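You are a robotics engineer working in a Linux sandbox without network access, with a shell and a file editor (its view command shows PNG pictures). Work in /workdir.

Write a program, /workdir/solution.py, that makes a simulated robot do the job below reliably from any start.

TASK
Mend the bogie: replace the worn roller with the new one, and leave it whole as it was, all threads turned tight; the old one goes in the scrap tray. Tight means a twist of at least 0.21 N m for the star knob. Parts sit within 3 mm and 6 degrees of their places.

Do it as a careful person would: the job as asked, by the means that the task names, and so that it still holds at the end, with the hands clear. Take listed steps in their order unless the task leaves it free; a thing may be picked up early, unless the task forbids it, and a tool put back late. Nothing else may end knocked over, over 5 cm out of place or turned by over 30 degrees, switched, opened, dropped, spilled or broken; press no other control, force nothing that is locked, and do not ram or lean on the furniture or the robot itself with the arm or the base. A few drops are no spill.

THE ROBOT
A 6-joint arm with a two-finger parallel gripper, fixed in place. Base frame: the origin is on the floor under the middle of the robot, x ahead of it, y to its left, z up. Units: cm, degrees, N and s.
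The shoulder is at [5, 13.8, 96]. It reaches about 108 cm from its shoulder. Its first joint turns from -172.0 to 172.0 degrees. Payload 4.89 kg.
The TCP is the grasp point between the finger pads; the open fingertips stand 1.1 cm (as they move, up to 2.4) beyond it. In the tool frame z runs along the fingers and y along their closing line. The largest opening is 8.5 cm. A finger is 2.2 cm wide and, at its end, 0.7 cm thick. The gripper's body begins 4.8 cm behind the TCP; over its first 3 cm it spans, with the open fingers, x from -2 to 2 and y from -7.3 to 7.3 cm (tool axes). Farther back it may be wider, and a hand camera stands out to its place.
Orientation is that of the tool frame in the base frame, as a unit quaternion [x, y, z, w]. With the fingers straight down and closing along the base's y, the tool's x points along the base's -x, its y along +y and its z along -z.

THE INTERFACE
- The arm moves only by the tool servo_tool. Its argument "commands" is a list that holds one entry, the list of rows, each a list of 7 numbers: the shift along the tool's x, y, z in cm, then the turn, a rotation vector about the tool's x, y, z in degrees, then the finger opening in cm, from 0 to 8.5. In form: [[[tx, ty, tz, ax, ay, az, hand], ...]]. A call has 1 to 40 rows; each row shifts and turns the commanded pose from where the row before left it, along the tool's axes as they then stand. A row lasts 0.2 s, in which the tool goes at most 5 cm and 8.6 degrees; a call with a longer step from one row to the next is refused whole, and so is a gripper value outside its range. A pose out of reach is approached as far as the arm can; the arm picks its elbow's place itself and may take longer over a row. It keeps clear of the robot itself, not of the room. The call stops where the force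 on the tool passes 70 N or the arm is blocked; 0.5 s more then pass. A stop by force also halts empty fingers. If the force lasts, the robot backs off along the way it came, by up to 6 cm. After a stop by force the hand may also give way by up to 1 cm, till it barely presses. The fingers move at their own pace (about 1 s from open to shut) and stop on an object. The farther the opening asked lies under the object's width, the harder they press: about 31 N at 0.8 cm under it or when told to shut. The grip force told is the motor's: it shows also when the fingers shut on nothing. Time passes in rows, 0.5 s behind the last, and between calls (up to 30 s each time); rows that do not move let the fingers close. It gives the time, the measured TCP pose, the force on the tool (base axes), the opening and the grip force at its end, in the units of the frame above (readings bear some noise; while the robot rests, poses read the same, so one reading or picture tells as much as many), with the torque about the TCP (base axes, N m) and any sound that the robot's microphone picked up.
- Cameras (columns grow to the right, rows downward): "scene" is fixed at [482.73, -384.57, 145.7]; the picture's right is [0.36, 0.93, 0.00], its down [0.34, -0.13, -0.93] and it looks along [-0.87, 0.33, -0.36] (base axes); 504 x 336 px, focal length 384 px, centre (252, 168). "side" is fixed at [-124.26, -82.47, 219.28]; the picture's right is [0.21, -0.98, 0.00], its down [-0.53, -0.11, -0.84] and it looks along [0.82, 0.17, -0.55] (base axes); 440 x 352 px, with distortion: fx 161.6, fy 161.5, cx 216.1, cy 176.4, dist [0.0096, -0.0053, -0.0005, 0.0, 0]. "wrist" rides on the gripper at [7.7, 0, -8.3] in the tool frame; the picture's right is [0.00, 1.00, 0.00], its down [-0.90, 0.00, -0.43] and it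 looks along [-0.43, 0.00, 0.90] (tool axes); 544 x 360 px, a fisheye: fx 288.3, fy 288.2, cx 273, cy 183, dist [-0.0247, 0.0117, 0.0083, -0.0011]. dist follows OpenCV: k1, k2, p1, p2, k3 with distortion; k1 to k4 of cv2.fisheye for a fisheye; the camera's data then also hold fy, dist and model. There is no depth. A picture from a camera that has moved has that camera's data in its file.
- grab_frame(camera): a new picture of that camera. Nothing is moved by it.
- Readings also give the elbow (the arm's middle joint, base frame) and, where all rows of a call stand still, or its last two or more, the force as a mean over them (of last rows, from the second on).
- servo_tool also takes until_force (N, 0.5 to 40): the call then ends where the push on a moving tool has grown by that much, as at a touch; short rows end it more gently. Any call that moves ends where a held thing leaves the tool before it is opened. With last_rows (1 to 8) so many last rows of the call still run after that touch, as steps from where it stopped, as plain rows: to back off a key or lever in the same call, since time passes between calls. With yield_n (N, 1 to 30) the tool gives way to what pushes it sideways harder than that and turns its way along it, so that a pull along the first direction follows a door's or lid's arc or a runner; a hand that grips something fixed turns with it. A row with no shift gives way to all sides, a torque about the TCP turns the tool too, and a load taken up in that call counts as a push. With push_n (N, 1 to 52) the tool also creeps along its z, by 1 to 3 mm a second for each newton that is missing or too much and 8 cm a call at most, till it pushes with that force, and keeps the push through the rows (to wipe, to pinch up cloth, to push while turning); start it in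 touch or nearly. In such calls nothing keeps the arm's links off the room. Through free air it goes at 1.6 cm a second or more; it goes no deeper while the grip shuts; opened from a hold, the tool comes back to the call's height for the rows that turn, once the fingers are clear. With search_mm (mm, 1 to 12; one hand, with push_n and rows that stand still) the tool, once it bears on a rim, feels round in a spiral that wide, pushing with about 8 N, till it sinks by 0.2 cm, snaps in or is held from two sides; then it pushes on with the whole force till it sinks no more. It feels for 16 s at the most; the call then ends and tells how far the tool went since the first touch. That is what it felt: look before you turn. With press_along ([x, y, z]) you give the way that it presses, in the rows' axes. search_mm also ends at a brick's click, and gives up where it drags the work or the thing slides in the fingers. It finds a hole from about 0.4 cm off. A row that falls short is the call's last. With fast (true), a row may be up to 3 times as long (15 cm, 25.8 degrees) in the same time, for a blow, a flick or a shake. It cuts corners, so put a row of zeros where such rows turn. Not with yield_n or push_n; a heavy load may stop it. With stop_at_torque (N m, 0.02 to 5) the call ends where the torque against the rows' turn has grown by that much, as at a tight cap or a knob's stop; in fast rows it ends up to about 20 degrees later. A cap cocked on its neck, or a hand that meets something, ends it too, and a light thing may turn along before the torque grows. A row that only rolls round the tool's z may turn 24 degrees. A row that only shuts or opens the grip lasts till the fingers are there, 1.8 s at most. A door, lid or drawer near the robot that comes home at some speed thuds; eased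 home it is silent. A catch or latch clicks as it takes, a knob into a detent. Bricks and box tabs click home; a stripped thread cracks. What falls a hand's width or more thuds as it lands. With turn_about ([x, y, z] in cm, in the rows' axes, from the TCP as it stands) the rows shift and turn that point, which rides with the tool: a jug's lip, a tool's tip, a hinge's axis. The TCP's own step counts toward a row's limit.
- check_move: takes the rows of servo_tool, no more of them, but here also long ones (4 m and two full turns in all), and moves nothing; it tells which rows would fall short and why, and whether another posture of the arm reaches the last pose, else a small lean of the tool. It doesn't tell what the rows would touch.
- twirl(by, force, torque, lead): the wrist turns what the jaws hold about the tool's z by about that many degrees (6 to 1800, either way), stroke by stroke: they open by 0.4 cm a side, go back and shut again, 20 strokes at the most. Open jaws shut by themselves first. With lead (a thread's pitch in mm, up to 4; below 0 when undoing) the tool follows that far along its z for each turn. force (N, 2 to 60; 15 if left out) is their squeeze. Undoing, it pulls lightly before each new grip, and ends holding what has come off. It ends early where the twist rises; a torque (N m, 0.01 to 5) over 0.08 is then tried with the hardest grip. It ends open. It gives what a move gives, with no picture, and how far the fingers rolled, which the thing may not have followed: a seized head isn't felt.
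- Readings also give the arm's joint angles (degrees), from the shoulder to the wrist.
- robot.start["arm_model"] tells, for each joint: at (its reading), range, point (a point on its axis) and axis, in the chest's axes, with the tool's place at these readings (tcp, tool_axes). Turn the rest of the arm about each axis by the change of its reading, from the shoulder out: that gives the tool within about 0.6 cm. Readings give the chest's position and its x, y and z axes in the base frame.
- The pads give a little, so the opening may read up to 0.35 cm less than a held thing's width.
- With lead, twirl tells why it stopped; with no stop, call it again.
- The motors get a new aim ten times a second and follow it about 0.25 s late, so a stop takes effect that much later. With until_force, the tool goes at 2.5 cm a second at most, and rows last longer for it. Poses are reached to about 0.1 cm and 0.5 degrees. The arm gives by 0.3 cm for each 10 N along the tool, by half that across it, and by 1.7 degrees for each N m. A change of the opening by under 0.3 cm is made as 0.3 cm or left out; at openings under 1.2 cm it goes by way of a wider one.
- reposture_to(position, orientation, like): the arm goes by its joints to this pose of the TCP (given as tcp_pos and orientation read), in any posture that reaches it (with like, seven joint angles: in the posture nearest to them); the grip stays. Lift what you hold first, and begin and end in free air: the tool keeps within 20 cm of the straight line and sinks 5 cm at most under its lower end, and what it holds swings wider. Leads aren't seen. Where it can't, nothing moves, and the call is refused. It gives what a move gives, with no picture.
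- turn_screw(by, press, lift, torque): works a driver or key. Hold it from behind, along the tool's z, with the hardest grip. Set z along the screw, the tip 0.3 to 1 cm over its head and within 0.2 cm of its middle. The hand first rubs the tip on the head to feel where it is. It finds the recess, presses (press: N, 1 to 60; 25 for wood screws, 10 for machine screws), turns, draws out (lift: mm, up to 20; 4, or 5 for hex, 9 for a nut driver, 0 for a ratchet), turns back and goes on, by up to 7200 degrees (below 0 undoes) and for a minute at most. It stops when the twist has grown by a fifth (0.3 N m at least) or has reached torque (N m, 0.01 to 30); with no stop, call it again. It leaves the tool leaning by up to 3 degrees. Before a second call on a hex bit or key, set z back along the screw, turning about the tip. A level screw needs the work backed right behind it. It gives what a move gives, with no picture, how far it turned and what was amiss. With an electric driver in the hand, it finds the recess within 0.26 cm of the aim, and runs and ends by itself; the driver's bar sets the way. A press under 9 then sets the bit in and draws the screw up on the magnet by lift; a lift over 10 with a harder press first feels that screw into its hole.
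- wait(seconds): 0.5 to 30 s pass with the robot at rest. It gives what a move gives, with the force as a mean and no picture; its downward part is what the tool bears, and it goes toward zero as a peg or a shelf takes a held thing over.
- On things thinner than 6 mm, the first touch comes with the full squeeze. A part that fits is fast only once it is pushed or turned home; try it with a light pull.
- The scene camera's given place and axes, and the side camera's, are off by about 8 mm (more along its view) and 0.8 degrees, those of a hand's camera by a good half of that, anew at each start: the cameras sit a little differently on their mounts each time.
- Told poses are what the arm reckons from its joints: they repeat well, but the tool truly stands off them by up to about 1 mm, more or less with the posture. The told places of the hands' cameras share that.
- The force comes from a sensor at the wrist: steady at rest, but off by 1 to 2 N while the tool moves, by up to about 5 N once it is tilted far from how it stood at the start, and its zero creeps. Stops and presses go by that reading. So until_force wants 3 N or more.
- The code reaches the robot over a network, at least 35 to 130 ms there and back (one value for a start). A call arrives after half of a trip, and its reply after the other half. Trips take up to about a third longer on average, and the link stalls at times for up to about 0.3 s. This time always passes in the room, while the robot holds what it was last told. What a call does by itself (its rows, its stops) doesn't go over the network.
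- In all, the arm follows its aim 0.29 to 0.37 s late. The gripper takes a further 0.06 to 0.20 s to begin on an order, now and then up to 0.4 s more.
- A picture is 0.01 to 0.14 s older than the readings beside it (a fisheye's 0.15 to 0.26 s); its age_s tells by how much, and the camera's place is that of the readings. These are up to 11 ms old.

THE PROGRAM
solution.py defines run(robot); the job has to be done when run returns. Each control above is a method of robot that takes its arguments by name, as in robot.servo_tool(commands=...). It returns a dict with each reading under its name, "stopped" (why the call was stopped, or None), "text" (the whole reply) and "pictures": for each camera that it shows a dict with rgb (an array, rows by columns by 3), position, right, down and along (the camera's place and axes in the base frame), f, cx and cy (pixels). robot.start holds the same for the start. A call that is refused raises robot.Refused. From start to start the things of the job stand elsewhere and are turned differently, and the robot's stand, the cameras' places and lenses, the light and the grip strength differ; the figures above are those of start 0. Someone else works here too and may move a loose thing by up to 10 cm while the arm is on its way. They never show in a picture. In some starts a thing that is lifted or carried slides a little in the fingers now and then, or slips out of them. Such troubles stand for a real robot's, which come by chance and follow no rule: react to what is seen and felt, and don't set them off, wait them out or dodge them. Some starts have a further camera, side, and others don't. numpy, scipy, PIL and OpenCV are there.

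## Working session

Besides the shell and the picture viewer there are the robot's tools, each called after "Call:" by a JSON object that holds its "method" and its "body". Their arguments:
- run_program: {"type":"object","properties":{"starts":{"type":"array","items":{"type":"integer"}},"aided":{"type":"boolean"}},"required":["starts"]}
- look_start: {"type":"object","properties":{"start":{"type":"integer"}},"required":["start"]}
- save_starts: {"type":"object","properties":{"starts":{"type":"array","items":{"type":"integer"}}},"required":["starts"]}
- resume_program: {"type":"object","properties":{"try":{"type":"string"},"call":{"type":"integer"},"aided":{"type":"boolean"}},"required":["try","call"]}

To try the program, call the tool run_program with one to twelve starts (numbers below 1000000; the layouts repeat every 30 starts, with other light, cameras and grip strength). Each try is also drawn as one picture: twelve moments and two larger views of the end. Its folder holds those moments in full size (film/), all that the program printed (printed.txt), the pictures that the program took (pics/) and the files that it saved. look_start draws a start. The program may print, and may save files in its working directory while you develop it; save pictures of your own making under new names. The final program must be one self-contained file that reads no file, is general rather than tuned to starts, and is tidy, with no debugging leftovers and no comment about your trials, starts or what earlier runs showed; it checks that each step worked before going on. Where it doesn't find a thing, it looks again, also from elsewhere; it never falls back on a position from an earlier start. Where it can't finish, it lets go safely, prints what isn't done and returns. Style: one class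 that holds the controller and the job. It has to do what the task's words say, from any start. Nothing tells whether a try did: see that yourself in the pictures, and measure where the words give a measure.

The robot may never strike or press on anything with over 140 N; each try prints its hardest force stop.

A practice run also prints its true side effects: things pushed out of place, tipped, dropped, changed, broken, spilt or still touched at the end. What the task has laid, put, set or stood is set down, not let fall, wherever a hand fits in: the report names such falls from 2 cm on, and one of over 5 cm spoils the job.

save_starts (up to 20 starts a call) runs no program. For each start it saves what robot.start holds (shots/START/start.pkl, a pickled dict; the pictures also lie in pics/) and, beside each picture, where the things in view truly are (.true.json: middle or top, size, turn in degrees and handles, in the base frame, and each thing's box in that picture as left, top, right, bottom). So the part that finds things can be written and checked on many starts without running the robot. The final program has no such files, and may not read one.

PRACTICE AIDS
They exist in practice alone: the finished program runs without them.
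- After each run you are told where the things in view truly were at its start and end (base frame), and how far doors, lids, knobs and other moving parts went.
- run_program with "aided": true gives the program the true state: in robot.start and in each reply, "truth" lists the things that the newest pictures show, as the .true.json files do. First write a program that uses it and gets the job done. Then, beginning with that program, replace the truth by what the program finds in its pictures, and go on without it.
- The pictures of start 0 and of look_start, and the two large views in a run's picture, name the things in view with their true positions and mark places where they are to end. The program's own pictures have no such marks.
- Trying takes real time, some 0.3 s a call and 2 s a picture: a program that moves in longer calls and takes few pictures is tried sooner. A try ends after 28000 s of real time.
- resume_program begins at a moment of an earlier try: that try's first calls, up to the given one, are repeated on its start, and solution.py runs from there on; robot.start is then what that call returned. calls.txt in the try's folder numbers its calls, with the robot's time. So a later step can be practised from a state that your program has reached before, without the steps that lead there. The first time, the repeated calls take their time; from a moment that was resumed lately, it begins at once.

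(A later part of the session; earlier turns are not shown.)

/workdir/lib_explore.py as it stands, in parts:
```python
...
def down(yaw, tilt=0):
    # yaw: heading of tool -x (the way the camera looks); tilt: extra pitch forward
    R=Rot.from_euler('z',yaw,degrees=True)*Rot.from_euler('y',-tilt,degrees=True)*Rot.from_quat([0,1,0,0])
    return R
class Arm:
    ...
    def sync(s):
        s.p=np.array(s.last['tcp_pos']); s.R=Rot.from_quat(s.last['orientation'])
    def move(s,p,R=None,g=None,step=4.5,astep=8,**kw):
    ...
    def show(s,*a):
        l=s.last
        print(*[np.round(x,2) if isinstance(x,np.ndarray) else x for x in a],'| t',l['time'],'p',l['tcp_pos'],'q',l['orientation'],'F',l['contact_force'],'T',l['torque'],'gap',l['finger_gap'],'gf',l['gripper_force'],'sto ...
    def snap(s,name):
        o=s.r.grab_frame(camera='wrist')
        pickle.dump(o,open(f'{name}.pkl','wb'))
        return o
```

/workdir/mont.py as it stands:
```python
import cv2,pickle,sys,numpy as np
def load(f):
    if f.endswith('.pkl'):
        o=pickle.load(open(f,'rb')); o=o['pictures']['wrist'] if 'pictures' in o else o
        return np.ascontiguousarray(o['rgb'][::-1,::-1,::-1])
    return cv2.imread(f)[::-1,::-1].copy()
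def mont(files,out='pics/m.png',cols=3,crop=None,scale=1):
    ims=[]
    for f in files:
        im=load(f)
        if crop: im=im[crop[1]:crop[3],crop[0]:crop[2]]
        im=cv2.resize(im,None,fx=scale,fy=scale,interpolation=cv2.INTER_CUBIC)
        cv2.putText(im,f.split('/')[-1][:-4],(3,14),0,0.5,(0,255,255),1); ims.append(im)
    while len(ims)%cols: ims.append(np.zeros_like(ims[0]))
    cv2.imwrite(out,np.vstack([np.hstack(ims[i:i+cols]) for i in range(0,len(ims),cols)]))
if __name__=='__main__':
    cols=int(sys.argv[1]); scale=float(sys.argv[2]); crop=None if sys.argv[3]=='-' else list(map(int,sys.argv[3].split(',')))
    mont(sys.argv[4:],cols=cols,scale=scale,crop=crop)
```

```bash
cd /workdir; ls runs; cat $(ls -d runs/* | tail -1)/printed.txt | cut -c1-250
```

```text
002_start1
004_start4
005_start4
006_start4
move [np.float64(37.62325065284122), np.float64(41.86987574686685), 88] | t 282.3 p [37.58, 41.89, 87.99] q [0.996, 0.092, 0.004, 0.002] F [-0.1, 0.4, -0.4] T [-0.09, -0.01, -0.03] gap 3.24 gf 31.5 stop None pics []
move [np.float64(44.66543368579242), np.float64(51.68657876419473), 88] | t 286.7 p [44.69, 51.65, 88.0] q [-0.509, 0.861, 0.0, -0.001] F [0.1, 0.5, -0.6] T [-0.11, 0.0, -0.01] gap 3.24 gf 30.8 stop None pics []
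move [np.float64(44.66543368579242), np.float64(51.68657876419473), 78] | t 288.1 p [44.66, 51.68, 78.01] q [-0.509, 0.861, 0.0, -0.001] F [-0.1, 0.2, -0.3] T [-0.05, -0.02, 0.01] gap 3.24 gf 31.2 stop None pics []
move [np.float64(44.66543368579242), np.float64(51.68657876419473), 75.5] | t 291.8 p [44.65, 51.68, 76.74] q [-0.509, 0.861, 0.0, -0.001] F [-0.2, 0.9, 0.8] T [-0.12, -0.04, -0.01] gap 3.24 gf 30.8 stop stopped in row 15: the force on the tool chang
move [44.65 51.68 76.74] | t 293.4 p [44.65, 51.68, 76.73] q [-0.509, 0.861, 0.0, -0.001] F [-0.2, 0.2, 0.4] T [-0.04, -0.04, -0.02] gap 5.04 gf 0.1 stop None pics []
move [np.float64(44.66543368579242), np.float64(51.68657876419473), 88] | t 294.8 p [44.67, 51.69, 87.94] q [-0.509, 0.861, 0.001, 0.0] F [0.1, 0.3, -0.4] T [-0.07, 0.02, 0.0] gap 5.04 gf 0.1 stop None pics []
      star knob [29.6, 46.3, 82.1] -29.0 0
      star knob [44.7, 51.7, 74.8] -29.0 0
real 38.0590124130249
move [np.float64(29.57674934715878), np.float64(46.33012425313315), 90] | t 299.6 p [29.54, 46.37, 89.88] q [0.701, 0.713, 0.002, 0.002] F [0.0, 0.7, -0.6] T [-0.12, 0.0, 0.0] gap 5.04 gf 0.1 stop None pics []
time: 299.6
tcp_pos: [29.54, 46.37, 89.88]
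orientation: [0.701, 0.713, 0.002, 0.002]
contact_force: [0.0, 0.7, -0.6]
torque: [-0.12, 0.0, 0.0]
finger_gap: 5.04
gripper_force: 0.1
joint angles: [48.3, 12.0, 0.0, 114.9, 127.2, 90.3, 137.3]
elbow: [11.28, 7.0, 137.61]
joints allow a turn about the tool's z of: [30.0, -310.0]
chest position: [-0.01, 0.0, 95.99]
chest axes: [[1.0, 0.0, 0.0], [0.0, 1.0, 0.0], [0.0, 0.0, 1.0]]
move [np.float64(29.57674934715878), np.float64(46.33012425313315), 83.9] | t 300.8 p [29.52, 46.35, 83.81] q [0.701, 0.713, 0.001, 0.002] F [0.0, 0.7, -0.2] T [-0.11, -0.01, 0.01] gap 4.56 gf 0.1 stop None pics []
undo | t 305.4 p [29.59, 46.36, 83.89] q [0.964, 0.265, 0.001, 0.002] F [-0.2, 1.4, -0.2] T [-0.14, 0.03, -0.04] gap 3.29 gf 27.1 stop None pics []
back | t 309.9 p [29.59, 46.33, 83.91] q [0.701, 0.713, 0.002, 0.002] F [0.0, 0.8, -0.1] T [-0.13, 0.01, -0.01] gap 4.49 gf 0.0 stop None pics []
undo | t 314.3 p [29.54, 46.34, 84.03] q [0.964, 0.266, 0.001, 0.001] F [0.6, 0.6, -3.3] T [-0.11, 0.04, -0.06] gap 3.24 gf 30.6 stop None pics []
back | t 318.7 p [29.55, 46.33, 84.06] q [0.701, 0.713, 0.002, 0.002] F [0.1, 0.7, -0.1] T [-0.1, 0.01, -0.01] gap 4.56 gf 0.0 stop None pics []
undo | t 323.3 p [29.54, 46.33, 84.16] q [0.964, 0.267, 0.001, 0.001] F [0.1, 1.4, -1.4] T [-0.19, 0.0, -0.04] gap 3.29 gf 30.6 stop None pics []
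back | t 327.7 p [29.58, 46.35, 84.23] q [0.701, 0.713, 0.001, 0.003] F [-0.4, 0.5, -0.5] T [-0.09, -0.06, 0.0] gap 4.56 gf 0.0 stop None pics []
undo | t 332.4 p [29.57, 46.36, 84.36] q [0.964, 0.265, 0.001, 0.001] F [0.1, 0.6, -0.3] T [-0.07, 0.03, -0.03] gap 3.29 gf 31.3 stop None pics []
back | t 336.6 p [29.59, 46.35, 84.37] q [0.7, 0.714, 0.001, 0.001] F [-0.2, 0.6, -0.8] T [-0.09, -0.03, -0.01] gap 4.56 gf 0.1 stop None pics []
undo | t 341.0 p [29.55, 46.32, 84.47] q [0.964, 0.267, 0.001, 0.001] F [0.1, 1.0, -1.6] T [-0.17, 0.0, -0.04] gap 3.24 gf 30.4 stop None pics []
back | t 345.5 p [29.58, 46.32, 84.54] q [0.702, 0.712, 0.003, 0.001] F [-0.4, 0.7, -0.2] T [-0.11, -0.04, -0.01] gap 4.56 gf 0.0 stop None pics []
undo | t 350.1 p [29.54, 46.33, 84.65] q [0.964, 0.266, 0.001, 0.001] F [0.0, 0.7, -0.2] T [-0.08, -0.01, -0.04] gap 3.29 gf 30.8 stop None pics []
back | t 354.4 p [29.56, 46.31, 84.67] q [0.702, 0.712, 0.004, 0.001] F [-0.1, 0.4, -0.4] T [-0.09, -0.02, -0.01] gap 4.56 gf 0.0 stop None pics []
      bogie base [33.6, 44.1, 78.1] -29.0 0
      star knob [29.6, 46.3, 82.7] -30.0 0
      star knob [44.7, 51.7, 74.8] -29.0 0
real 228.1343047618866
undo | t 358.9 p [29.54, 46.35, 84.76] q [0.964, 0.265, 0.001, 0.002] F [-0.3, 0.8, -1.2] T [-0.18, -0.07, -0.05] gap 3.29 gf 30.6 stop None pics []
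pull | t 360.4 p [29.54, 46.35, 84.76] q [0.964, 0.266, 0.001, 0.002] F [-1.1, 0.1, -0.3] T [-0.18, -0.05, -0.03] gap 3.29 gf 30.7 stop stopped in row 4: the force on the tool changed by as much as was asked; the commanded pose now lies on the row's 
back | t 364.8 p [29.58, 46.33, 84.78] q [0.7, 0.714, 0.001, 0.002] F [0.1, 0.6, -0.4] T [-0.11, 0.03, -0.01] gap 4.56 gf 0.0 stop None pics []
undo | t 369.2 p [29.54, 46.36, 84.94] q [0.964, 0.265, 0.0, -0.002] F [-0.5, 0.5, -0.4] T [-0.09, -0.09, -0.02] gap 3.24 gf 31.2 stop None pics []
pull | t 371.0 p [29.56, 46.37, 85.39] q [0.965, 0.264, 0.0, -0.002] F [0.0, 0.8, -0.8] T [-0.11, -0.01, -0.01] gap 3.24 gf 30.8 stop None pics []
move [np.float64(29.57674934715878), np.float64(46.33012425313315), 88] | t 372.0 p [29.55, 46.34, 88.04] q [0.964, 0.267, 0.001, 0.0] F [0.1, 0.3, -0.9] T [-0.07, 0.02, -0.03] gap 3.24 gf 30.4 stop None pics []
      bogie base [33.6, 44.1, 78.1] -29.0 0
      star knob [29.6, 46.3, 86.1] -150.0 0
      star knob [44.7, 51.7, 74.8] -29.0 0
move [np.float64(38.54309573581665), np.float64(55.08024610591909), 88] | t 376.8 p [38.49, 55.16, 88.07] q [-0.513, 0.859, -0.002, -0.001] F [-0.1, 0.7, -0.9] T [-0.12, 0.0, 0.01] gap 3.19 gf 28.7 stop None pics []
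move [np.float64(38.54309573581665), np.float64(55.08024610591909), 78] | t 378.2 p [38.55, 55.16, 78.1] q [-0.509, 0.861, -0.002, -0.001] F [-0.1, 0.9, -0.3] T [-0.14, -0.01, 0.0] gap 3.19 gf 29.2 stop None pics []
move [np.float64(38.54309573581665), np.float64(55.08024610591909), 75.5] | t 382.2 p [38.53, 55.13, 76.76] q [-0.509, 0.861, -0.002, -0.001] F [0.0, 0.7, 0.5] T [-0.09, 0.0, -0.01] gap 3.19 gf 29.3 stop stopped in row 17: the force on the tool chang
move [38.53 55.13 76.76] | t 383.8 p [38.53, 55.13, 76.75] q [-0.509, 0.861, -0.002, -0.001] F [0.0, 0.5, -0.2] T [-0.09, 0.03, 0.0] gap 4.99 gf 0.0 stop None pics []
move [np.float64(38.54309573581665), np.float64(55.08024610591909), 90] | t 385.2 p [38.43, 55.04, 90.03] q [-0.509, 0.861, -0.001, 0.0] F [0.1, 0.4, 0.0] T [-0.09, 0.02, -0.02] gap 4.99 gf 0.1 stop None pics []
      star knob [38.6, 55.1, 74.8] 50.0 0
      star knob [44.7, 51.7, 74.8] -29.0 0
move [np.float64(32.14557113926099), np.float64(41.476140878581816), 89] | t 387.0 p [32.14, 41.43, 88.9] q [-0.509, 0.861, 0.002, 0.001] F [-0.3, 0.8, -0.2] T [-0.13, -0.03, 0.0] gap 8.52 gf 0.0 stop None pics []
move [np.float64(33.6), np.float64(44.1), 89] | t 390.4 p [33.62, 44.1, 88.93] q [0.247, 0.969, -0.001, 0.0] F [-0.2, 0.5, -0.3] T [-0.09, -0.04, 0.01] gap 5.52 gf 0.0 stop None pics []
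move [np.float64(33.6), np.float64(44.1), 82.3] | t 391.9 p [33.62, 44.09, 82.28] q [0.247, 0.969, -0.001, 0.0] F [-0.1, 0.4, -0.3] T [-0.09, -0.01, -0.01] gap 5.52 gf 0.1 stop None pics []
move [np.float64(33.6), np.float64(44.1), 82.3] | t 393.5 p [33.61, 44.08, 82.26] q [0.247, 0.969, -0.001, 0.0] F [-0.1, 0.4, -0.3] T [-0.1, -0.03, -0.05] gap 3.6 gf 29.0 stop None pics []
move [np.float64(33.6), np.float64(44.1), 85] | t 396.4 p [33.58, 44.05, 84.96] q [0.247, 0.969, -0.001, 0.0] F [-0.1, 0.4, -3.3] T [-0.08, -0.03, 0.0] gap 3.6 gf 28.6 stop None pics []
      bogie base [33.6, 44.1, 78.1] -29.0 0
      bronze spacer [29.6, 46.3, 79.8] -29.0 0
      bridge plate [33.6, 44.1, 83.6] -29.0 0
real 356.59790897369385
```

```bash
cd /workdir; R=runs/006_start4; tail -3 $R/calls.txt; head -3 $R/calls.txt; python3 mont.py 3 1.6 132,0,412,250 $R/h{0,1,2}.pkl $R/p{0,1,4}.pkl
```

```text
88 393.6 s grab_frame
89 396.4 s servo_tool
90 396.6 s grab_frame
1 2.4 s servo_tool
2 4.0 s servo_tool
3 5.1 s servo_tool
```

View /workdir/pics/m.png

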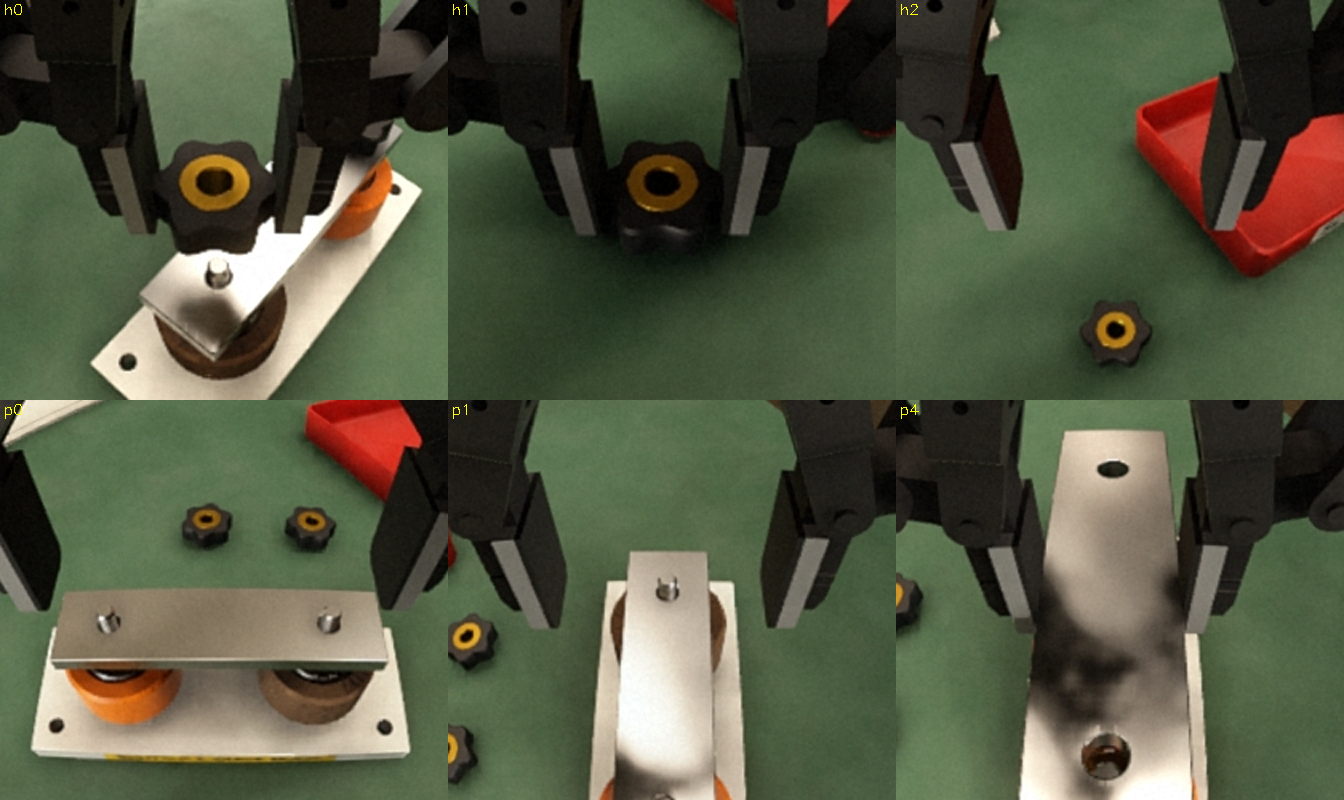

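```bash
cd /workdir; cat lib_explore.py > solution.py; cat >> solution.py <<'E'
import time
def tr(o,*names):
    for t in o.get('truth',[]):
        if any(n in t['name'] for n in names): print('     ',t['name'],t.get('centre'),t['yaw'],t.get('tilt'))
def run(robot):
    a=Arm(robot); a.g=2.6
    t0=time.time()
    B=np.array([33.6,44.1]); u=np.array([np.cos(np.radians(-29)),np.sin(np.radians(-29))]); v=np.array([-u[1],u[0]])
    K=B+4.6*u; K0=B-4.6*u
    def mv(xy,z,*k,**kw): return a.move(np.array([*xy,z]),*k,**kw)
    def down_to(xy,z0,z1,f=4):
        mv(xy,z0); mv(xy,z1,step=0.15,until_force=f); a.sync()
    def probe(xy,z0,z1,offs):
        for o in offs:
            print('-- offset',o); mv(xy+o*u,z0); mv(xy+o*u,z1,step=0.15,until_force=5)
            a.sync(); a.move(a.p*[1,1,0]+[0,0,z0])
    PP=np.array([17,45.]); PS=np.array([29,58.]); N=np.array([19.5,60.5])
    probe(B,84.5,83.3,(0.1,0.18,0.26))
    mv(B,86); mv(PP,86,down(30)); down_to(PP,76.6,75.5); a.snap('q0'); a.move(a.p,g=5.2); mv(PP,86); tr(a.snap('q1'),'plate')
    mv(K,88,down(-29),g=4.2); a.snap('q2'); mv(K,81.85); mv(K,81.85,g=1.5); a.snap('q3'); mv(K,85.3,step=0.5,until_force=10); a.snap('q4')
    probe(K,85.0,82.0,(0.1,0.2,0.3))
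    mv(PS,85.3); down_to(PS,77,75.5); a.snap('q5'); a.move(a.p,g=4); mv(PS,86); tr(a.snap('q6'),'spacer')
    mv(K,88,g=7.5); a.snap('q7'); mv(K,79); mv(K,79,g=4.5); a.snap('q8'); mv(K,86,step=0.5,until_force=10); a.snap('q9')
    T=np.array([60,57.2]); mv(T,86,down(3)); a.snap('r0'); down_to(T,78,76); a.move(a.p,g=7.5); mv(T,90); tr(a.snap('r1'),'worn')
    mv(K,90,down(-29)); a.snap('r2')
    mv(N,88); a.snap('r3'); mv(N,76.7); mv(N,76.7,g=4.5); a.snap('r4'); mv(N,86); mv(K,86); a.snap('r5')
    probe(K,85.2,82.5,(0.1,0.2,0.3))
    mv(K,85.2); mv(K,78,step=0.3,until_force=5); a.sync(); a.move(a.p,g=7.5); mv(K,88); tr(a.snap('r6'),'roller','spacer')
    print('real',time.time()-t0)
    mv(PS,86,g=4.2); mv(PS,76.5); mv(PS,76.5,g=1.5); mv(PS,86); mv(K,85.2); a.snap('s0'); mv(K,81,step=0.3,until_force=5); a.sync(); a.move(a.p,g=4.2); mv(K,88); tr(a.snap('s1'),'spacer')
    mv(PP,86,down(30),g=5.2); mv(PP,76.4); mv(PP,76.4,g=2.6); mv(PP,86); mv(B,85.2,down(-29)); a.snap('s2'); mv(B,82,step=0.2,until_force=5); a.sync(); a.move(a.p,g=5.2); mv(B,88); tr(a.snap('s3'),'plate')
    P1=np.array([44.66,51.68]); P0=np.array([38.53,55.13])
    mv(P1,88,down(61),g=5); mv(P1,76.7); mv(P1,76.7,g=2.2); mv(P1,86); mv(K,86,down(150)); mv(K,86,down(190)); print(a.last['joint angles'])
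    probe(K,85.3,84.2,(0.3,0.2,0.1))
    down_to(K,85.3,84.2); tr(a.snap('s4'),'knob')
    for i in range(9):
        st=20 if i<6 else 10
        rows=[[0,0,0.125*st/360,0,0,st,2.2]]*(300//st)
        a.last=robot.servo_tool(commands=[rows],stop_at_torque=0.12,**({'push_n':3} if i==0 else {})); a.show('do',a.last['joint angles'][-1]); print(a.last.get('sound'))
        stop=a.last['stopped']
        if i==0:
            a.last=robot.servo_tool(commands=[[[0,0,-0.1,0,0,0,2.2]]*4],until_force=5); a.show('pull')
        if stop: print(a.last['text']); break
        rows=[[0,0,0,0,0,0,4.5]]+[[0,0,0,0,0,-300/13,4.5]]*13+[[0,0,0,0,0,0,2.2]]
        a.last=robot.servo_tool(commands=[rows]); a.show('back')
        if i in(0,5): tr(a.snap(f't{i}'),'knob','base')
    tr(a.snap('s5'),'knob','base')
    a.last=robot.servo_tool(commands=[[[0,0,0,0,0,2,2.2]]*20],stop_at_torque=0.3); a.show('tight',a.last['joint angles'][-1]); print(a.last['text'])
    a.last=robot.wait(seconds=0.5); a.show('w')
    a.last=robot.twirl(by=60,torque=0.35,lead=1.25); print(a.last['text'])
    tr(a.snap('s6'),'knob','base')
    print('real',time.time()-t0)
E
```

```text
(no output)
```

Call:
{"method": "resume_program", "body": {"try": "runs/006_start4", "call": 90, "aided": true}}

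```text
start 4: the program ran to its end; ended at 658 s after 139 calls; force stops 0; side effects: none; picture: runs/007_start4/film.png
truly, at the start (base frame, cm): bogie base middle [33.6, 44.1, 78.1], turned -29.0 degrees; roller middle [29.6, 46.3, 77.8], turned -29.0 degrees; roller middle [19.5, 60.5, 75.5], turned -134.0 degrees; bridge plate middle [33.6, 44.1, 80.9], turned -29.0 degrees; star knob middle [29.6, 46.3, 82.1], turned -29.0 degrees; star knob middle [37.6, 41.8, 82.1], turned -29.0 degrees; worn roller middle [37.6, 41.8, 77.8], turned -29.0 degrees; scrap top [60.0, 57.2, 74.4], turned 3.0 degrees; leaflet middle [26.5, 86.4, 87.3], turned 8.0 degrees
truly, at the end (base frame, cm): bogie base middle [33.7, 44.1, 78.1], turned -29.0 degrees; roller middle [29.6, 46.3, 77.8], turned -29.0 degrees; roller middle [37.7, 41.8, 77.8], turned -130.0 degrees; bridge plate middle [33.7, 44.1, 80.9], turned -28.0 degrees; star knob middle [38.6, 55.1, 74.8], turned 60.0 degrees; star knob middle [37.7, 41.8, 82.1], turned 56.0 degrees; worn roller middle [60.1, 57.3, 75.9], turned 3.0 degrees; scrap tray middle [60.0, 57.2, 75.6], turned 3.0 degrees
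9, 0.04] gap 3.24 gf 27.3 stop None pics []
do -48.0 | t 639.6 p [37.64, 41.84, 84.07] q [-0.683, 0.73, 0.0, 0.0] F [-0.3, 0.2, 0.0] T [-0.05, -0.08, -0.12] gap 3.17 gf 26.2 stop stopped in row 12: the torque grew by the amount asked; the commanded pose is now the measured one pics []
None
time: 639.6
tcp_pos: [37.64, 41.84, 84.07]
orientation: [-0.683, 0.73, 0.0, 0.0]
contact_force: [-0.3, 0.2, 0.0]
torque: [-0.05, -0.08, -0.12]
finger_gap: 3.17
gripper_force: 26.2
joint angles: [38.1, 18.3, 0.0, 117.4, 135.8, 90.0, -48.0]
elbow: [16.11, 8.8, 136.32]
joints allow a turn about the tool's z of: [220.0, -120.0]
chest position: [-0.01, 0.0, 95.99]
chest axes: [[1.0, 0.0, 0.0], [0.0, 1.0, 0.0], [0.0, 0.0, 1.0]]
stopped in row 12: the torque grew by the amount asked; the commanded pose is now the measured one
      bogie base [33.7, 44.1, 78.1] -29.0 0
      star knob [38.6, 55.1, 74.8] 60.0 0
      star knob [37.7, 41.8, 82.1] 70.0 0
tight -39.5 | t 642.5 p [37.64, 41.84, 84.07] q [-0.627, 0.779, 0.0, 0.0] F [-0.5, 0.5, -0.5] T [-0.08, -0.07, -0.15] gap 3.17 gf 26.6 stop stopped in row 6: the torque grew by the amount asked; the commanded pose is now the measured one pics []
time: 642.5
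tcp_pos: [37.64, 41.84, 84.07]
orientation: [-0.627, 0.779, 0.0, 0.0]
contact_force: [-0.5, 0.5, -0.5]
torque: [-0.08, -0.07, -0.15]
finger_gap: 3.17
gripper_force: 26.6
joint angles: [38.1, 18.3, 0.0, 117.4, 135.8, 90.1, -39.5]
elbow: [16.11, 8.8, 136.32]
joints allow a turn about the tool's z of: [210.0, -130.0]
chest position: [-0.01, 0.0, 95.99]
chest axes: [[1.0, 0.0, 0.0], [0.0, 1.0, 0.0], [0.0, 0.0, 1.0]]
stopped in row 6: the torque grew by the amount asked; the commanded pose is now the measured one
w | t 643.6 p [37.64, 41.84, 84.07] q [-0.629, 0.778, 0.0, 0.0] F [-0.3, 1.0, -0.5] T [-0.13, -0.03, -0.09] gap 3.17 gf 25.5 stop None pics []
time: 657.6
tcp_pos: [37.64, 41.85, 83.95]
orientation: [-0.582, 0.813, 0.0, 0.0]
contact_force: [0.0, 0.2, 0.1]
mean force: [0.09, 0.31, -0.06]
torque: [-0.04, 0.01, -0.01]
finger_gap: 4.75
gripper_force: 0.0
joint angles: [38.1, 18.5, 0.0, 117.4, 135.9, 90.0, -33.1]
elbow: [16.18, 8.91, 136.29]
chest position: [-0.01, 0.0, 95.99]
chest axes: [[1.0, 0.0, 0.0], [0.0, 1.0, 0.0], [0.0, 0.0, 1.0]]
fingers rolled: 0.0
strokes: 2
stopped: the twist at the wrist rose to the torque asked for
      bogie base [33.7, 44.1, 78.1] -29.0 0
      star knob [38.6, 55.1, 74.8] 60.0 0
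      star knob [37.7, 41.8, 82.1] 56.0 0
real 626.0608785152435
```

```bash
cd /workdir; ls runs; cat $(ls -d runs/* | tail -1)/printed.txt | sed 's/pics \[\]//; s/stop None//; s/: the force on the tool changed.*//; s/ q \[[^]]*\]//; s/^move \[[^|]*|/m/' | grep -v "^chest\|^elbow" | cut -c1-200
```

```text
002_start1
004_start4
005_start4
006_start4
007_start4
-- offset 0.1
m t 397.6 p [33.71, 44.07, 84.61] F [-0.1, 0.7, -3.4] T [-0.13, -0.02, -0.02] gap 3.6 gf 27.8  
m t 400.2 p [33.71, 44.06, 83.41] F [-0.1, 0.1, -3.0] T [-0.04, -0.01, -0.01] gap 3.6 gf 27.5  
m t 401.2 p [33.7, 44.06, 84.49] F [-0.1, 0.6, -3.6] T [-0.11, -0.01, -0.02] gap 3.6 gf 28.0  
-- offset 0.18
m t 402.3 p [33.81, 43.97, 84.52] F [-0.6, 0.6, -3.4] T [-0.12, -0.07, -0.01] gap 3.6 gf 28.4  
m t 404.4 p [33.8, 43.98, 83.97] F [0.1, 0.6, -2.4] T [-0.11, 0.01, 0.0] gap 3.6 gf 28.0 stop stopped in row 8
m t 405.4 p [33.81, 43.97, 84.46] F [-0.6, 0.5, -3.1] T [-0.11, -0.08, -0.02] gap 3.6 gf 28.5  
-- offset 0.26
m t 406.4 p [33.81, 43.97, 84.44] F [-0.6, 0.8, -3.2] T [-0.15, -0.08, -0.03] gap 3.6 gf 27.2  
m t 408.6 p [33.78, 43.97, 83.96] F [-0.5, 1.2, -2.5] T [-0.19, -0.06, 0.0] gap 3.6 gf 27.7 stop stopped in row 7
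m t 409.6 p [33.78, 43.96, 84.46] F [-0.5, 0.8, -3.1] T [-0.14, -0.07, -0.02] gap 3.6 gf 27.4  
m t 410.6 p [33.63, 44.15, 85.98] F [-0.5, 0.3, -3.6] T [-0.08, -0.09, -0.02] gap 3.6 gf 28.3  
m t 413.0 p [17.0, 44.95, 86.02] F [-0.2, 0.3, -2.8] T [-0.05, -0.04, 0.01] gap 3.6 gf 27.7  
m t 414.5 p [16.98, 44.99, 76.84] F [0.3, -0.2, 2.1] T [0.03, -0.39, -0.06] gap 3.6 gf 28.4  
m t 416.3 p [16.99, 44.97, 76.39] F [-0.5, 0.4, -2.0] T [-0.05, -0.11, 0.0] gap 3.6 gf 27.8 stop stopped in row 6
m t 417.9 p [17.01, 44.98, 76.39] F [-0.3, 0.1, 0.1] T [-0.03, -0.04, -0.01] gap 5.23 gf 0.0  
m t 419.3 p [17.08, 44.99, 85.93] F [0.2, 0.5, -0.6] T [-0.1, 0.05, -0.04] gap 5.23 gf 0.1  
      bridge plate [17.0, 45.0, 75.0] 30.0 7
m t 421.9 p [37.73, 42.0, 87.82] F [-0.3, 0.5, 0.0] T [-0.08, -0.07, -0.01] gap 4.25 gf 0.0  
m t 423.2 p [37.65, 42.02, 81.64] F [-0.2, 0.8, 0.4] T [-0.13, -0.01, -0.01] gap 4.25 gf 0.0  
m t 425.6 p [37.63, 41.95, 81.65] F [-2.8, -0.2, 0.3] T [-0.15, 0.02, -0.01] gap 2.4 gf 30.6  
m t 427.9 p [37.72, 41.99, 85.06] F [0.0, 0.5, -0.6] T [-0.09, -0.01, -0.02] gap 2.4 gf 30.2  
-- offset 0.1
m t 429.1 p [37.83, 41.93, 84.73] F [-0.1, 0.6, -0.4] T [-0.11, -0.03, 0.01] gap 2.4 gf 30.5  
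m t 432.8 p [37.81, 41.96, 82.82] F [-0.1, 0.8, 0.8] T [-0.13, -0.06, -0.01] gap 2.4 gf 30.6 stop stopped in row 16
m t 433.8 p [37.81, 41.93, 84.97] F [-0.3, 0.4, -0.7] T [-0.08, -0.06, 0.0] gap 2.4 gf 30.4  
-- offset 0.2
m t 434.8 p [37.82, 41.72, 85.01] F [0.2, 0.6, -0.5] T [-0.11, 0.02, -0.01] gap 2.4 gf 30.4  
m t 439.1 p [37.8, 41.78, 82.82] F [0.2, 0.7, 0.1] T [-0.1, -0.01, 0.02] gap 2.4 gf 30.3 stop stopped in row 18
m t 440.1 p [37.74, 41.73, 84.93] F [-0.4, 0.8, -0.8] T [-0.14, -0.07, -0.01] gap 2.4 gf 30.4  
-- offset 0.3
m t 441.1 p [37.84, 41.64, 84.99] F [-0.1, 0.6, -0.4] T [-0.1, -0.03, -0.02] gap 2.4 gf 30.5  
m t 442.9 p [37.85, 41.68, 84.51] F [-0.3, 0.6, 0.7] T [-0.1, -0.03, 0.0] gap 2.4 gf 30.1 stop stopped in row 6
m t 443.9 p [37.83, 41.65, 85.01] F [0.0, 0.3, -0.5] T [-0.06, 0.0, 0.01] gap 2.4 gf 30.0  
m t 445.7 p [28.98, 57.99, 85.3] F [-0.3, 0.2, -0.5] T [-0.05, -0.06, 0.01] gap 2.4 gf 29.6  
m t 446.9 p [28.98, 58.0, 77.04] F [-0.4, 0.3, -0.4] T [-0.06, -0.05, 0.01] gap 2.4 gf 30.1  
m t 449.0 p [28.95, 57.99, 76.33] F [-0.5, 1.0, 0.4] T [-0.16, -0.08, -0.02] gap 2.4 gf 29.9 stop stopped in row 7
m t 450.5 p [28.95, 57.99, 76.33] F [-0.5, 0.1, 0.0] T [-0.05, -0.06, -0.02] gap 4.01 gf 0.2  
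m t 451.9 p [29.03, 58.01, 85.97] F [-0.8, 0.7, 0.0] T [-0.09, -0.12, -0.01] gap 4.01 gf 0.1  
      bronze spacer [29.6, 46.3, 79.8] -29.0 0
      bronze spacer [29.1, 58.0, 74.5] -29.0 0
m t 453.9 p [37.63, 41.9, 87.97] F [-0.4, 0.2, -0.2] T [-0.06, -0.05, 0.0] gap 7.49 gf 0.0  
m t 455.2 p [37.67, 41.96, 78.97] F [-0.3, 0.5, 0.2] T [-0.09, -0.03, -0.01] gap 7.49 gf 0.2  
m t 456.9 p [37.7, 41.89, 78.98] F [0.6, -0.4, 0.5] T [-0.13, 0.04, 0.01] gap 5.47 gf 29.6  
m t 460.6 p [37.77, 41.91, 85.96] F [-0.4, 0.6, -1.6] T [-0.09, -0.07, -0.01] gap 5.47 gf 29.1  
m t 463.0 p [60.08, 57.26, 85.97] F [-0.6, 0.2, -1.7] T [-0.05, -0.11, -0.02] gap 5.47 gf 28.9  
m t 464.5 p [60.08, 57.33, 78.02] F [-0.4, 0.3, -1.2] T [-0.06, -0.07, 0.01] gap 5.47 gf 29.2  
m t 467.2 p [60.13, 57.35, 77.05] F [0.1, 0.7, 0.7] T [-0.12, 0.05, -0.01] gap 5.47 gf 29.4 stop stopped in row 10
m t 468.6 p [60.13, 57.34, 77.06] F [0.1, 0.6, 0.2] T [-0.1, 0.03, -0.02] gap 7.56 gf 0.1  
m t 470.0 p [59.94, 57.17, 89.98] F [-0.5, 0.6, -0.4] T [-0.11, -0.07, -0.01] gap 7.56 gf 0.1  
      worn roller [60.1, 57.3, 75.9] 3.0 0
m t 472.6 p [37.61, 41.81, 90.09] F [0.1, 0.7, -0.2] T [-0.11, 0.02, -0.02] gap 7.56 gf 0.0  
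m t 474.8 p [19.41, 60.38, 88.04] F [-0.2, 0.7, 0.1] T [-0.11, -0.02, -0.01] gap 7.56 gf 0.0  
m t 476.3 p [19.43, 60.35, 76.77] F [-0.7, 0.5, -0.3] T [-0.08, -0.11, 0.02] gap 7.51 gf 0.0  
m t 477.9 p [19.43, 60.37, 76.78] F [-0.6, 0.6, 0.5] T [-0.05, -0.09, 0.01] gap 5.45 gf 26.3  
m t 479.5 p [19.41, 60.32, 86.06] F [-0.2, 0.3, -1.9] T [-0.06, -0.04, -0.03] gap 5.4 gf 25.7  
m t 481.5 p [37.62, 41.75, 86.05] F [-0.5, 0.4, -1.7] T [-0.12, -0.1, 0.03] gap 5.4 gf 25.0  
-- offset 0.1
m t 482.7 p [37.73, 41.69, 85.29] F [-0.6, 0.3, -1.0] T [-0.05, -0.09, -0.02] gap 5.4 gf 25.2  
m t 486.6 p [37.67, 41.8, 83.41] F [-0.4, 0.6, -1.6] T [-0.03, -0.04, 0.01] gap 5.4 gf 25.6 stop stopped in row 17
m t 487.6 p [37.67, 41.73, 85.2] F [-0.3, 0.5, -1.5] T [-0.08, -0.03, 0.01] gap 5.4 gf 25.3  
-- offset 0.2
m t 488.7 p [37.84, 41.74, 85.2] F [-0.2, 0.0, -1.7] T [-0.02, -0.01, 0.0] gap 5.4 gf 25.3  
m t 492.4 p [37.89, 41.72, 83.55] F [-0.5, 0.1, 0.0] T [-0.04, -0.08, 0.0] gap 5.4 gf 24.8 stop stopped in row 15
m t 493.4 p [37.85, 41.72, 85.12] F [-0.1, 0.3, -1.4] T [-0.05, -0.02, 0.0] gap 5.4 gf 25.2  
-- offset 0.3
m t 494.4 p [37.85, 41.72, 85.17] F [-0.1, 0.2, -1.6] T [-0.04, -0.02, -0.01] gap 5.4 gf 25.5  
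m t 498.0 p [37.87, 41.76, 83.54] F [0.0, 0.6, 0.5] T [-0.09, -0.02, 0.03] gap 5.4 gf 25.1 stop stopped in row 15
m t 499.1 p [37.85, 41.72, 85.18] F [-0.3, 0.7, -2.0] T [-0.13, -0.03, -0.02] gap 5.4 gf 25.6  
m t 500.1 p [37.57, 41.84, 85.19] F [0.3, 0.6, -1.9] T [-0.12, 0.06, 0.0] gap 5.4 gf 25.5  
m t 505.2 p [37.64, 41.82, 79.34] F [-0.3, 0.7, 0.3] T [-0.11, -0.09, 0.02] gap 5.4 gf 25.1 stop stopped in row 23
m t 506.6 p [37.64, 41.82, 79.34] F [-0.4, 0.6, 0.1] T [-0.1, -0.06, 0.01] gap 7.56 gf 0.1  
m t 507.9 p [37.5, 41.89, 88.0] F [-0.3, 0.4, -0.5] T [-0.08, -0.03, -0.01] gap 7.56 gf 0.2  
      bronze spacer [29.6, 46.3, 79.8] -29.0 0
      roller [29.6, 46.3, 77.8] -29.0 0
      bronze spacer [29.1, 58.0, 74.5] -29.0 0
      roller [37.6, 41.8, 77.8] -130.0 0
      worn roller [60.1, 57.3, 75.9] 3.0 0
real 261.666570186615
m t 510.8 p [28.91, 57.98, 86.0] F [0.2, -0.1, 0.0] T [0.01, 0.0, -0.02] gap 4.15 gf 0.0  
m t 513.1 p [28.89, 57.96, 76.39] F [-0.4, 0.5, 0.5] T [-0.09, -0.05, -0.01] gap 4.15 gf 0.1  
m t 514.8 p [28.89, 58.03, 76.43] F [-0.4, 0.6, 0.4] T [-0.11, -0.06, 0.0] gap 2.4 gf 25.8  
m t 516.2 p [28.88, 58.02, 86.0] F [-0.2, 0.4, -0.3] T [-0.06, -0.01, -0.02] gap 2.4 gf 25.3  
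m t 518.0 p [37.52, 41.87, 85.25] F [-0.6, 0.3, -0.4] T [-0.07, -0.08, 0.0] gap 2.4 gf 25.6  
m t 521.7 p [37.52, 41.91, 81.74] F [-0.4, 0.7, 0.5] T [-0.08, -0.06, -0.01] gap 2.4 gf 26.3 stop stopped in row 15
m t 523.1 p [37.52, 41.91, 81.74] F [-0.5, 0.0, -0.2] T [0.0, -0.08, -0.02] gap 4.2 gf 0.1  
m t 524.4 p [37.62, 41.85, 87.99] F [-0.2, 0.1, -0.3] T [-0.02, -0.02, -0.02] gap 4.2 gf 0.0  
      bronze spacer [29.6, 46.3, 79.8] -29.0 0
      bronze spacer [37.7, 41.8, 79.8] -29.0 0
m t 526.9 p [17.02, 44.92, 85.98] F [-0.1, 0.3, 0.1] T [-0.04, -0.01, 0.01] gap 5.21 gf 0.1  
m t 528.4 p [17.05, 44.86, 76.44] F [-0.2, 0.2, 0.0] T [-0.04, -0.03, 0.01] gap 5.21 gf 0.0  
m t 529.8 p [17.04, 44.85, 76.44] F [-0.8, 0.3, -0.2] T [0.02, -0.19, 0.04] gap 3.65 gf 29.9  
m t 531.2 p [17.01, 44.92, 85.93] F [0.2, 0.9, -3.0] T [-0.14, 0.04, -0.02] gap 3.65 gf 30.2  
m t 533.6 p [33.66, 44.05, 85.18] F [-0.5, 0.3, -3.1] T [-0.06, -0.07, 0.02] gap 3.65 gf 29.8  
m t 537.8 p [33.64, 44.05, 82.53] F [0.1, 0.6, -3.2] T [-0.07, -0.03, 0.02] gap 3.65 gf 30.2 stop stopped in row 17
m t 539.2 p [33.64, 44.05, 82.54] F [-0.1, 0.4, -0.3] T [-0.08, -0.03, 0.04] gap 5.16 gf 0.0  
m t 540.4 p [33.54, 44.09, 88.05] F [-0.1, 0.5, -0.2] T [-0.08, -0.01, 0.01] gap 5.16 gf 0.2  
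      bridge plate [33.7, 44.1, 80.9] -28.0 0
m t 543.7 p [44.67, 51.69, 88.03] F [-0.7, 0.2, -0.3] T [-0.06, -0.11, 0.0] gap 5.16 gf 0.0  
m t 545.2 p [44.64, 51.63, 76.74] F [-0.2, 0.8, -0.1] T [-0.14, -0.03, 0.02] gap 5.16 gf 0.2  
m t 546.8 p [44.64, 51.68, 76.72] F [-0.3, 0.4, -0.4] T [-0.1, -0.05, 0.0] gap 3.24 gf 31.0  
m t 548.2 p [44.64, 51.69, 86.07] F [-0.4, 0.8, -0.7] T [-0.14, -0.06, -0.02] gap 3.24 gf 30.5  
m t 551.4 p [37.59, 41.86, 86.04] F [0.2, 0.4, -0.1] T [-0.08, 0.03, -0.01] gap 3.24 gf 30.7  
m t 553.5 p [37.59, 41.86, 86.02] F [-0.5, 0.9, 0.0] T [-0.16, -0.07, -0.03] gap 3.24 gf 29.7  
[38.1, 16.2, 0.0, 116.5, 132.8, 89.8, -151.7]
-- offset 0.3
m t 554.5 p [37.9, 41.67, 85.36] F [-0.2, 0.4, -0.1] T [-0.07, -0.04, 0.01] gap 3.24 gf 30.3  
m t 556.2 p [37.87, 41.67, 84.89] F [-0.1, 0.6, 0.4] T [-0.08, -0.03, 0.0] gap 3.24 gf 29.9 stop stopped in row 6
m t 557.3 p [37.86, 41.69, 85.3] F [-0.3, 0.4, -0.8] T [-0.09, -0.05, -0.01] gap 3.24 gf 29.6  
-- offset 0.2
m t 558.3 p [37.79, 41.78, 85.29] F [-0.4, 0.2, -0.6] T [-0.04, -0.05, -0.01] gap 3.24 gf 29.6  
m t 560.1 p [37.76, 41.8, 84.84] F [-0.5, 0.8, 0.0] T [-0.15, -0.06, 0.03] gap 3.24 gf 29.8 stop stopped in row 6
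m t 561.1 p [37.73, 41.8, 85.27] F [-0.3, 0.4, -0.6] T [-0.06, -0.05, -0.01] gap 3.24 gf 29.9  
-- offset 0.1
m t 562.1 p [37.73, 41.8, 85.28] F [-0.3, 0.4, -0.7] T [-0.06, -0.04, 0.0] gap 3.24 gf 30.1  
m t 563.9 p [37.74, 41.84, 84.85] F [-0.2, 0.6, 0.2] T [-0.09, -0.05, -0.01] gap 3.24 gf 29.5 stop stopped in row 6
m t 564.9 p [37.74, 41.82, 85.29] F [-0.2, 0.6, -0.6] T [-0.13, -0.03, 0.01] gap 3.24 gf 29.8  
m t 565.9 p [37.65, 41.81, 85.24] F [-0.2, 0.5, -0.4] T [-0.11, -0.02, 0.01] gap 3.24 gf 29.9  
m t 567.6 p [37.66, 41.86, 84.76] F [-0.2, 1.4, -3.8] T [-0.22, -0.09, 0.0] gap 3.24 gf 28.7 stop stopped in row 5
      star knob [38.6, 55.1, 74.8] 60.0 0
      star knob [37.7, 41.8, 82.8] 107.0 0
do 148.3 | t 572.0 p [37.68, 41.89, 84.66] F [-0.3, 0.4, 3.0] T [-0.14, -0.04, 0.03] gap 3.24 gf 29.6  
None
pull | t 573.5 p [37.68, 41.89, 84.67] F [-0.4, 0.2, -0.7] T [-0.1, -0.03, -0.02] gap 3.24 gf 29.8 stop stopped in row 4
back | t 578.7 p [37.68, 41.87, 84.69] F [0.1, -1.1, 0.2] T [-0.22, -0.09, 0.01] gap 3.24 gf 28.0  
      bogie base [33.7, 44.1, 78.1] -29.0 0
      star knob [38.6, 55.1, 74.8] 60.0 0
      star knob [37.7, 41.8, 82.7] 167.0 0
do 148.3 | t 582.7 p [37.65, 41.86, 84.59] F [-0.1, 0.3, 2.9] T [-0.1, 0.03, 0.04] gap 3.24 gf 27.9  
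None
back | t 587.9 p [37.64, 41.85, 84.54] F [0.2, -0.4, -0.3] T [-0.11, -0.04, 0.03] gap 3.24 gf 27.8  
do 148.4 | t 591.7 p [37.63, 41.86, 84.42] F [-0.8, 0.6, 2.6] T [-0.15, -0.08, 0.06] gap 3.24 gf 27.4  
None
back | t 596.7 p [37.61, 41.86, 84.37] F [-0.6, 0.1, -0.1] T [-0.15, -0.1, 0.02] gap 3.24 gf 27.9  
do 148.1 | t 600.6 p [37.63, 41.84, 84.29] F [-0.9, 0.6, 2.9] T [-0.14, -0.04, 0.04] gap 3.24 gf 27.5  
None
back | t 605.8 p [37.62, 41.86, 84.24] F [-0.3, -0.2, -0.4] T [-0.05, -0.04, 0.02] gap 3.24 gf 27.6  
do 148.2 | t 609.6 p [37.63, 41.84, 84.15] F [-1.0, -0.1, 2.5] T [-0.1, -0.08, 0.04] gap 3.24 gf 28.0  
None
back | t 614.8 p [37.62, 41.86, 84.11] F [-0.5, 0.0, 0.0] T [-0.09, -0.08, 0.04] gap 3.24 gf 27.6  
do 148.2 | t 618.6 p [37.62, 41.84, 83.99] F [-0.7, -0.2, 2.6] T [-0.03, -0.04, 0.04] gap 3.24 gf 28.2  
None
back | t 623.6 p [37.61, 41.86, 83.96] F [-0.1, -0.1, -0.2] T [-0.1, -0.03, 0.04] gap 3.24 gf 27.9  
      bogie base [33.7, 44.1, 78.1] -29.0 0
      star knob [38.6, 55.1, 74.8] 60.0 0
      star knob [37.7, 41.8, 82.2] 106.0 0
do 147.7 | t 631.5 p [37.66, 41.84, 83.83] F [-0.2, 0.5, -1.8] T [-0.07, -0.07, -0.01] gap 3.24 gf 27.7  
None
back | t 636.6 p [37.66, 41.86, 84.1] F [0.4, -1.0, 0.1] T [-0.02, -0.09, 0.04] gap 3.24 gf 27.3  
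do -48.0 | t 639.6 p [37.64, 41.84, 84.07] F [-0.3, 0.2, 0.0] T [-0.05, -0.08, -0.12] gap 3.17 gf 26.2 stop stopped in row 12: the torque grew by the amount asked; the commanded pose is now the measur
None
time: 639.6
tcp_pos: [37.64, 41.84, 84.07]
orientation: [-0.683, 0.73, 0.0, 0.0]
contact_force: [-0.3, 0.2, 0.0]
torque: [-0.05, -0.08, -0.12]
finger_gap: 3.17
gripper_force: 26.2
joint angles: [38.1, 18.3, 0.0, 117.4, 135.8, 90.0, -48.0]
joints allow a turn about the tool's z of: [220.0, -120.0]
stopped in row 12: the torque grew by the amount asked; the commanded pose is now the measured one
      bogie base [33.7, 44.1, 78.1] -29.0 0
      star knob [38.6, 55.1, 74.8] 60.0 0
      star knob [37.7, 41.8, 82.1] 70.0 0
tight -39.5 | t 642.5 p [37.64, 41.84, 84.07] F [-0.5, 0.5, -0.5] T [-0.08, -0.07, -0.15] gap 3.17 gf 26.6 stop stopped in row 6: the torque grew by the amount asked; the commanded pose is now the mea
time: 642.5
tcp_pos: [37.64, 41.84, 84.07]
orientation: [-0.627, 0.779, 0.0, 0.0]
contact_force: [-0.5, 0.5, -0.5]
torque: [-0.08, -0.07, -0.15]
finger_gap: 3.17
gripper_force: 26.6
joint angles: [38.1, 18.3, 0.0, 117.4, 135.8, 90.1, -39.5]
joints allow a turn about the tool's z of: [210.0, -130.0]
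stopped in row 6: the torque grew by the amount asked; the commanded pose is now the measured one
w | t 643.6 p [37.64, 41.84, 84.07] F [-0.3, 1.0, -0.5] T [-0.13, -0.03, -0.09] gap 3.17 gf 25.5  
time: 657.6
tcp_pos: [37.64, 41.85, 83.95]
orientation: [-0.582, 0.813, 0.0, 0.0]
contact_force: [0.0, 0.2, 0.1]
mean force: [0.09, 0.31, -0.06]
torque: [-0.04, 0.01, -0.01]
finger_gap: 4.75
gripper_force: 0.0
joint angles: [38.1, 18.5, 0.0, 117.4, 135.9, 90.0, -33.1]
fingers rolled: 0.0
strokes: 2
stopped: the twist at the wrist rose to the torque asked for
      bogie base [33.7, 44.1, 78.1] -29.0 0
      star knob [38.6, 55.1, 74.8] 60.0 0
      star knob [37.7, 41.8, 82.1] 56.0 0
real 626.0608785152435
```

```bash
cd /workdir; R=runs/007_start4; python3 mont.py 4 1.4 152,20,392,250 $R/q{1,2,3,4,6,7,8,9}.pkl $R/r{2,3,5,6}.pkl
```

```text
(no output)
```

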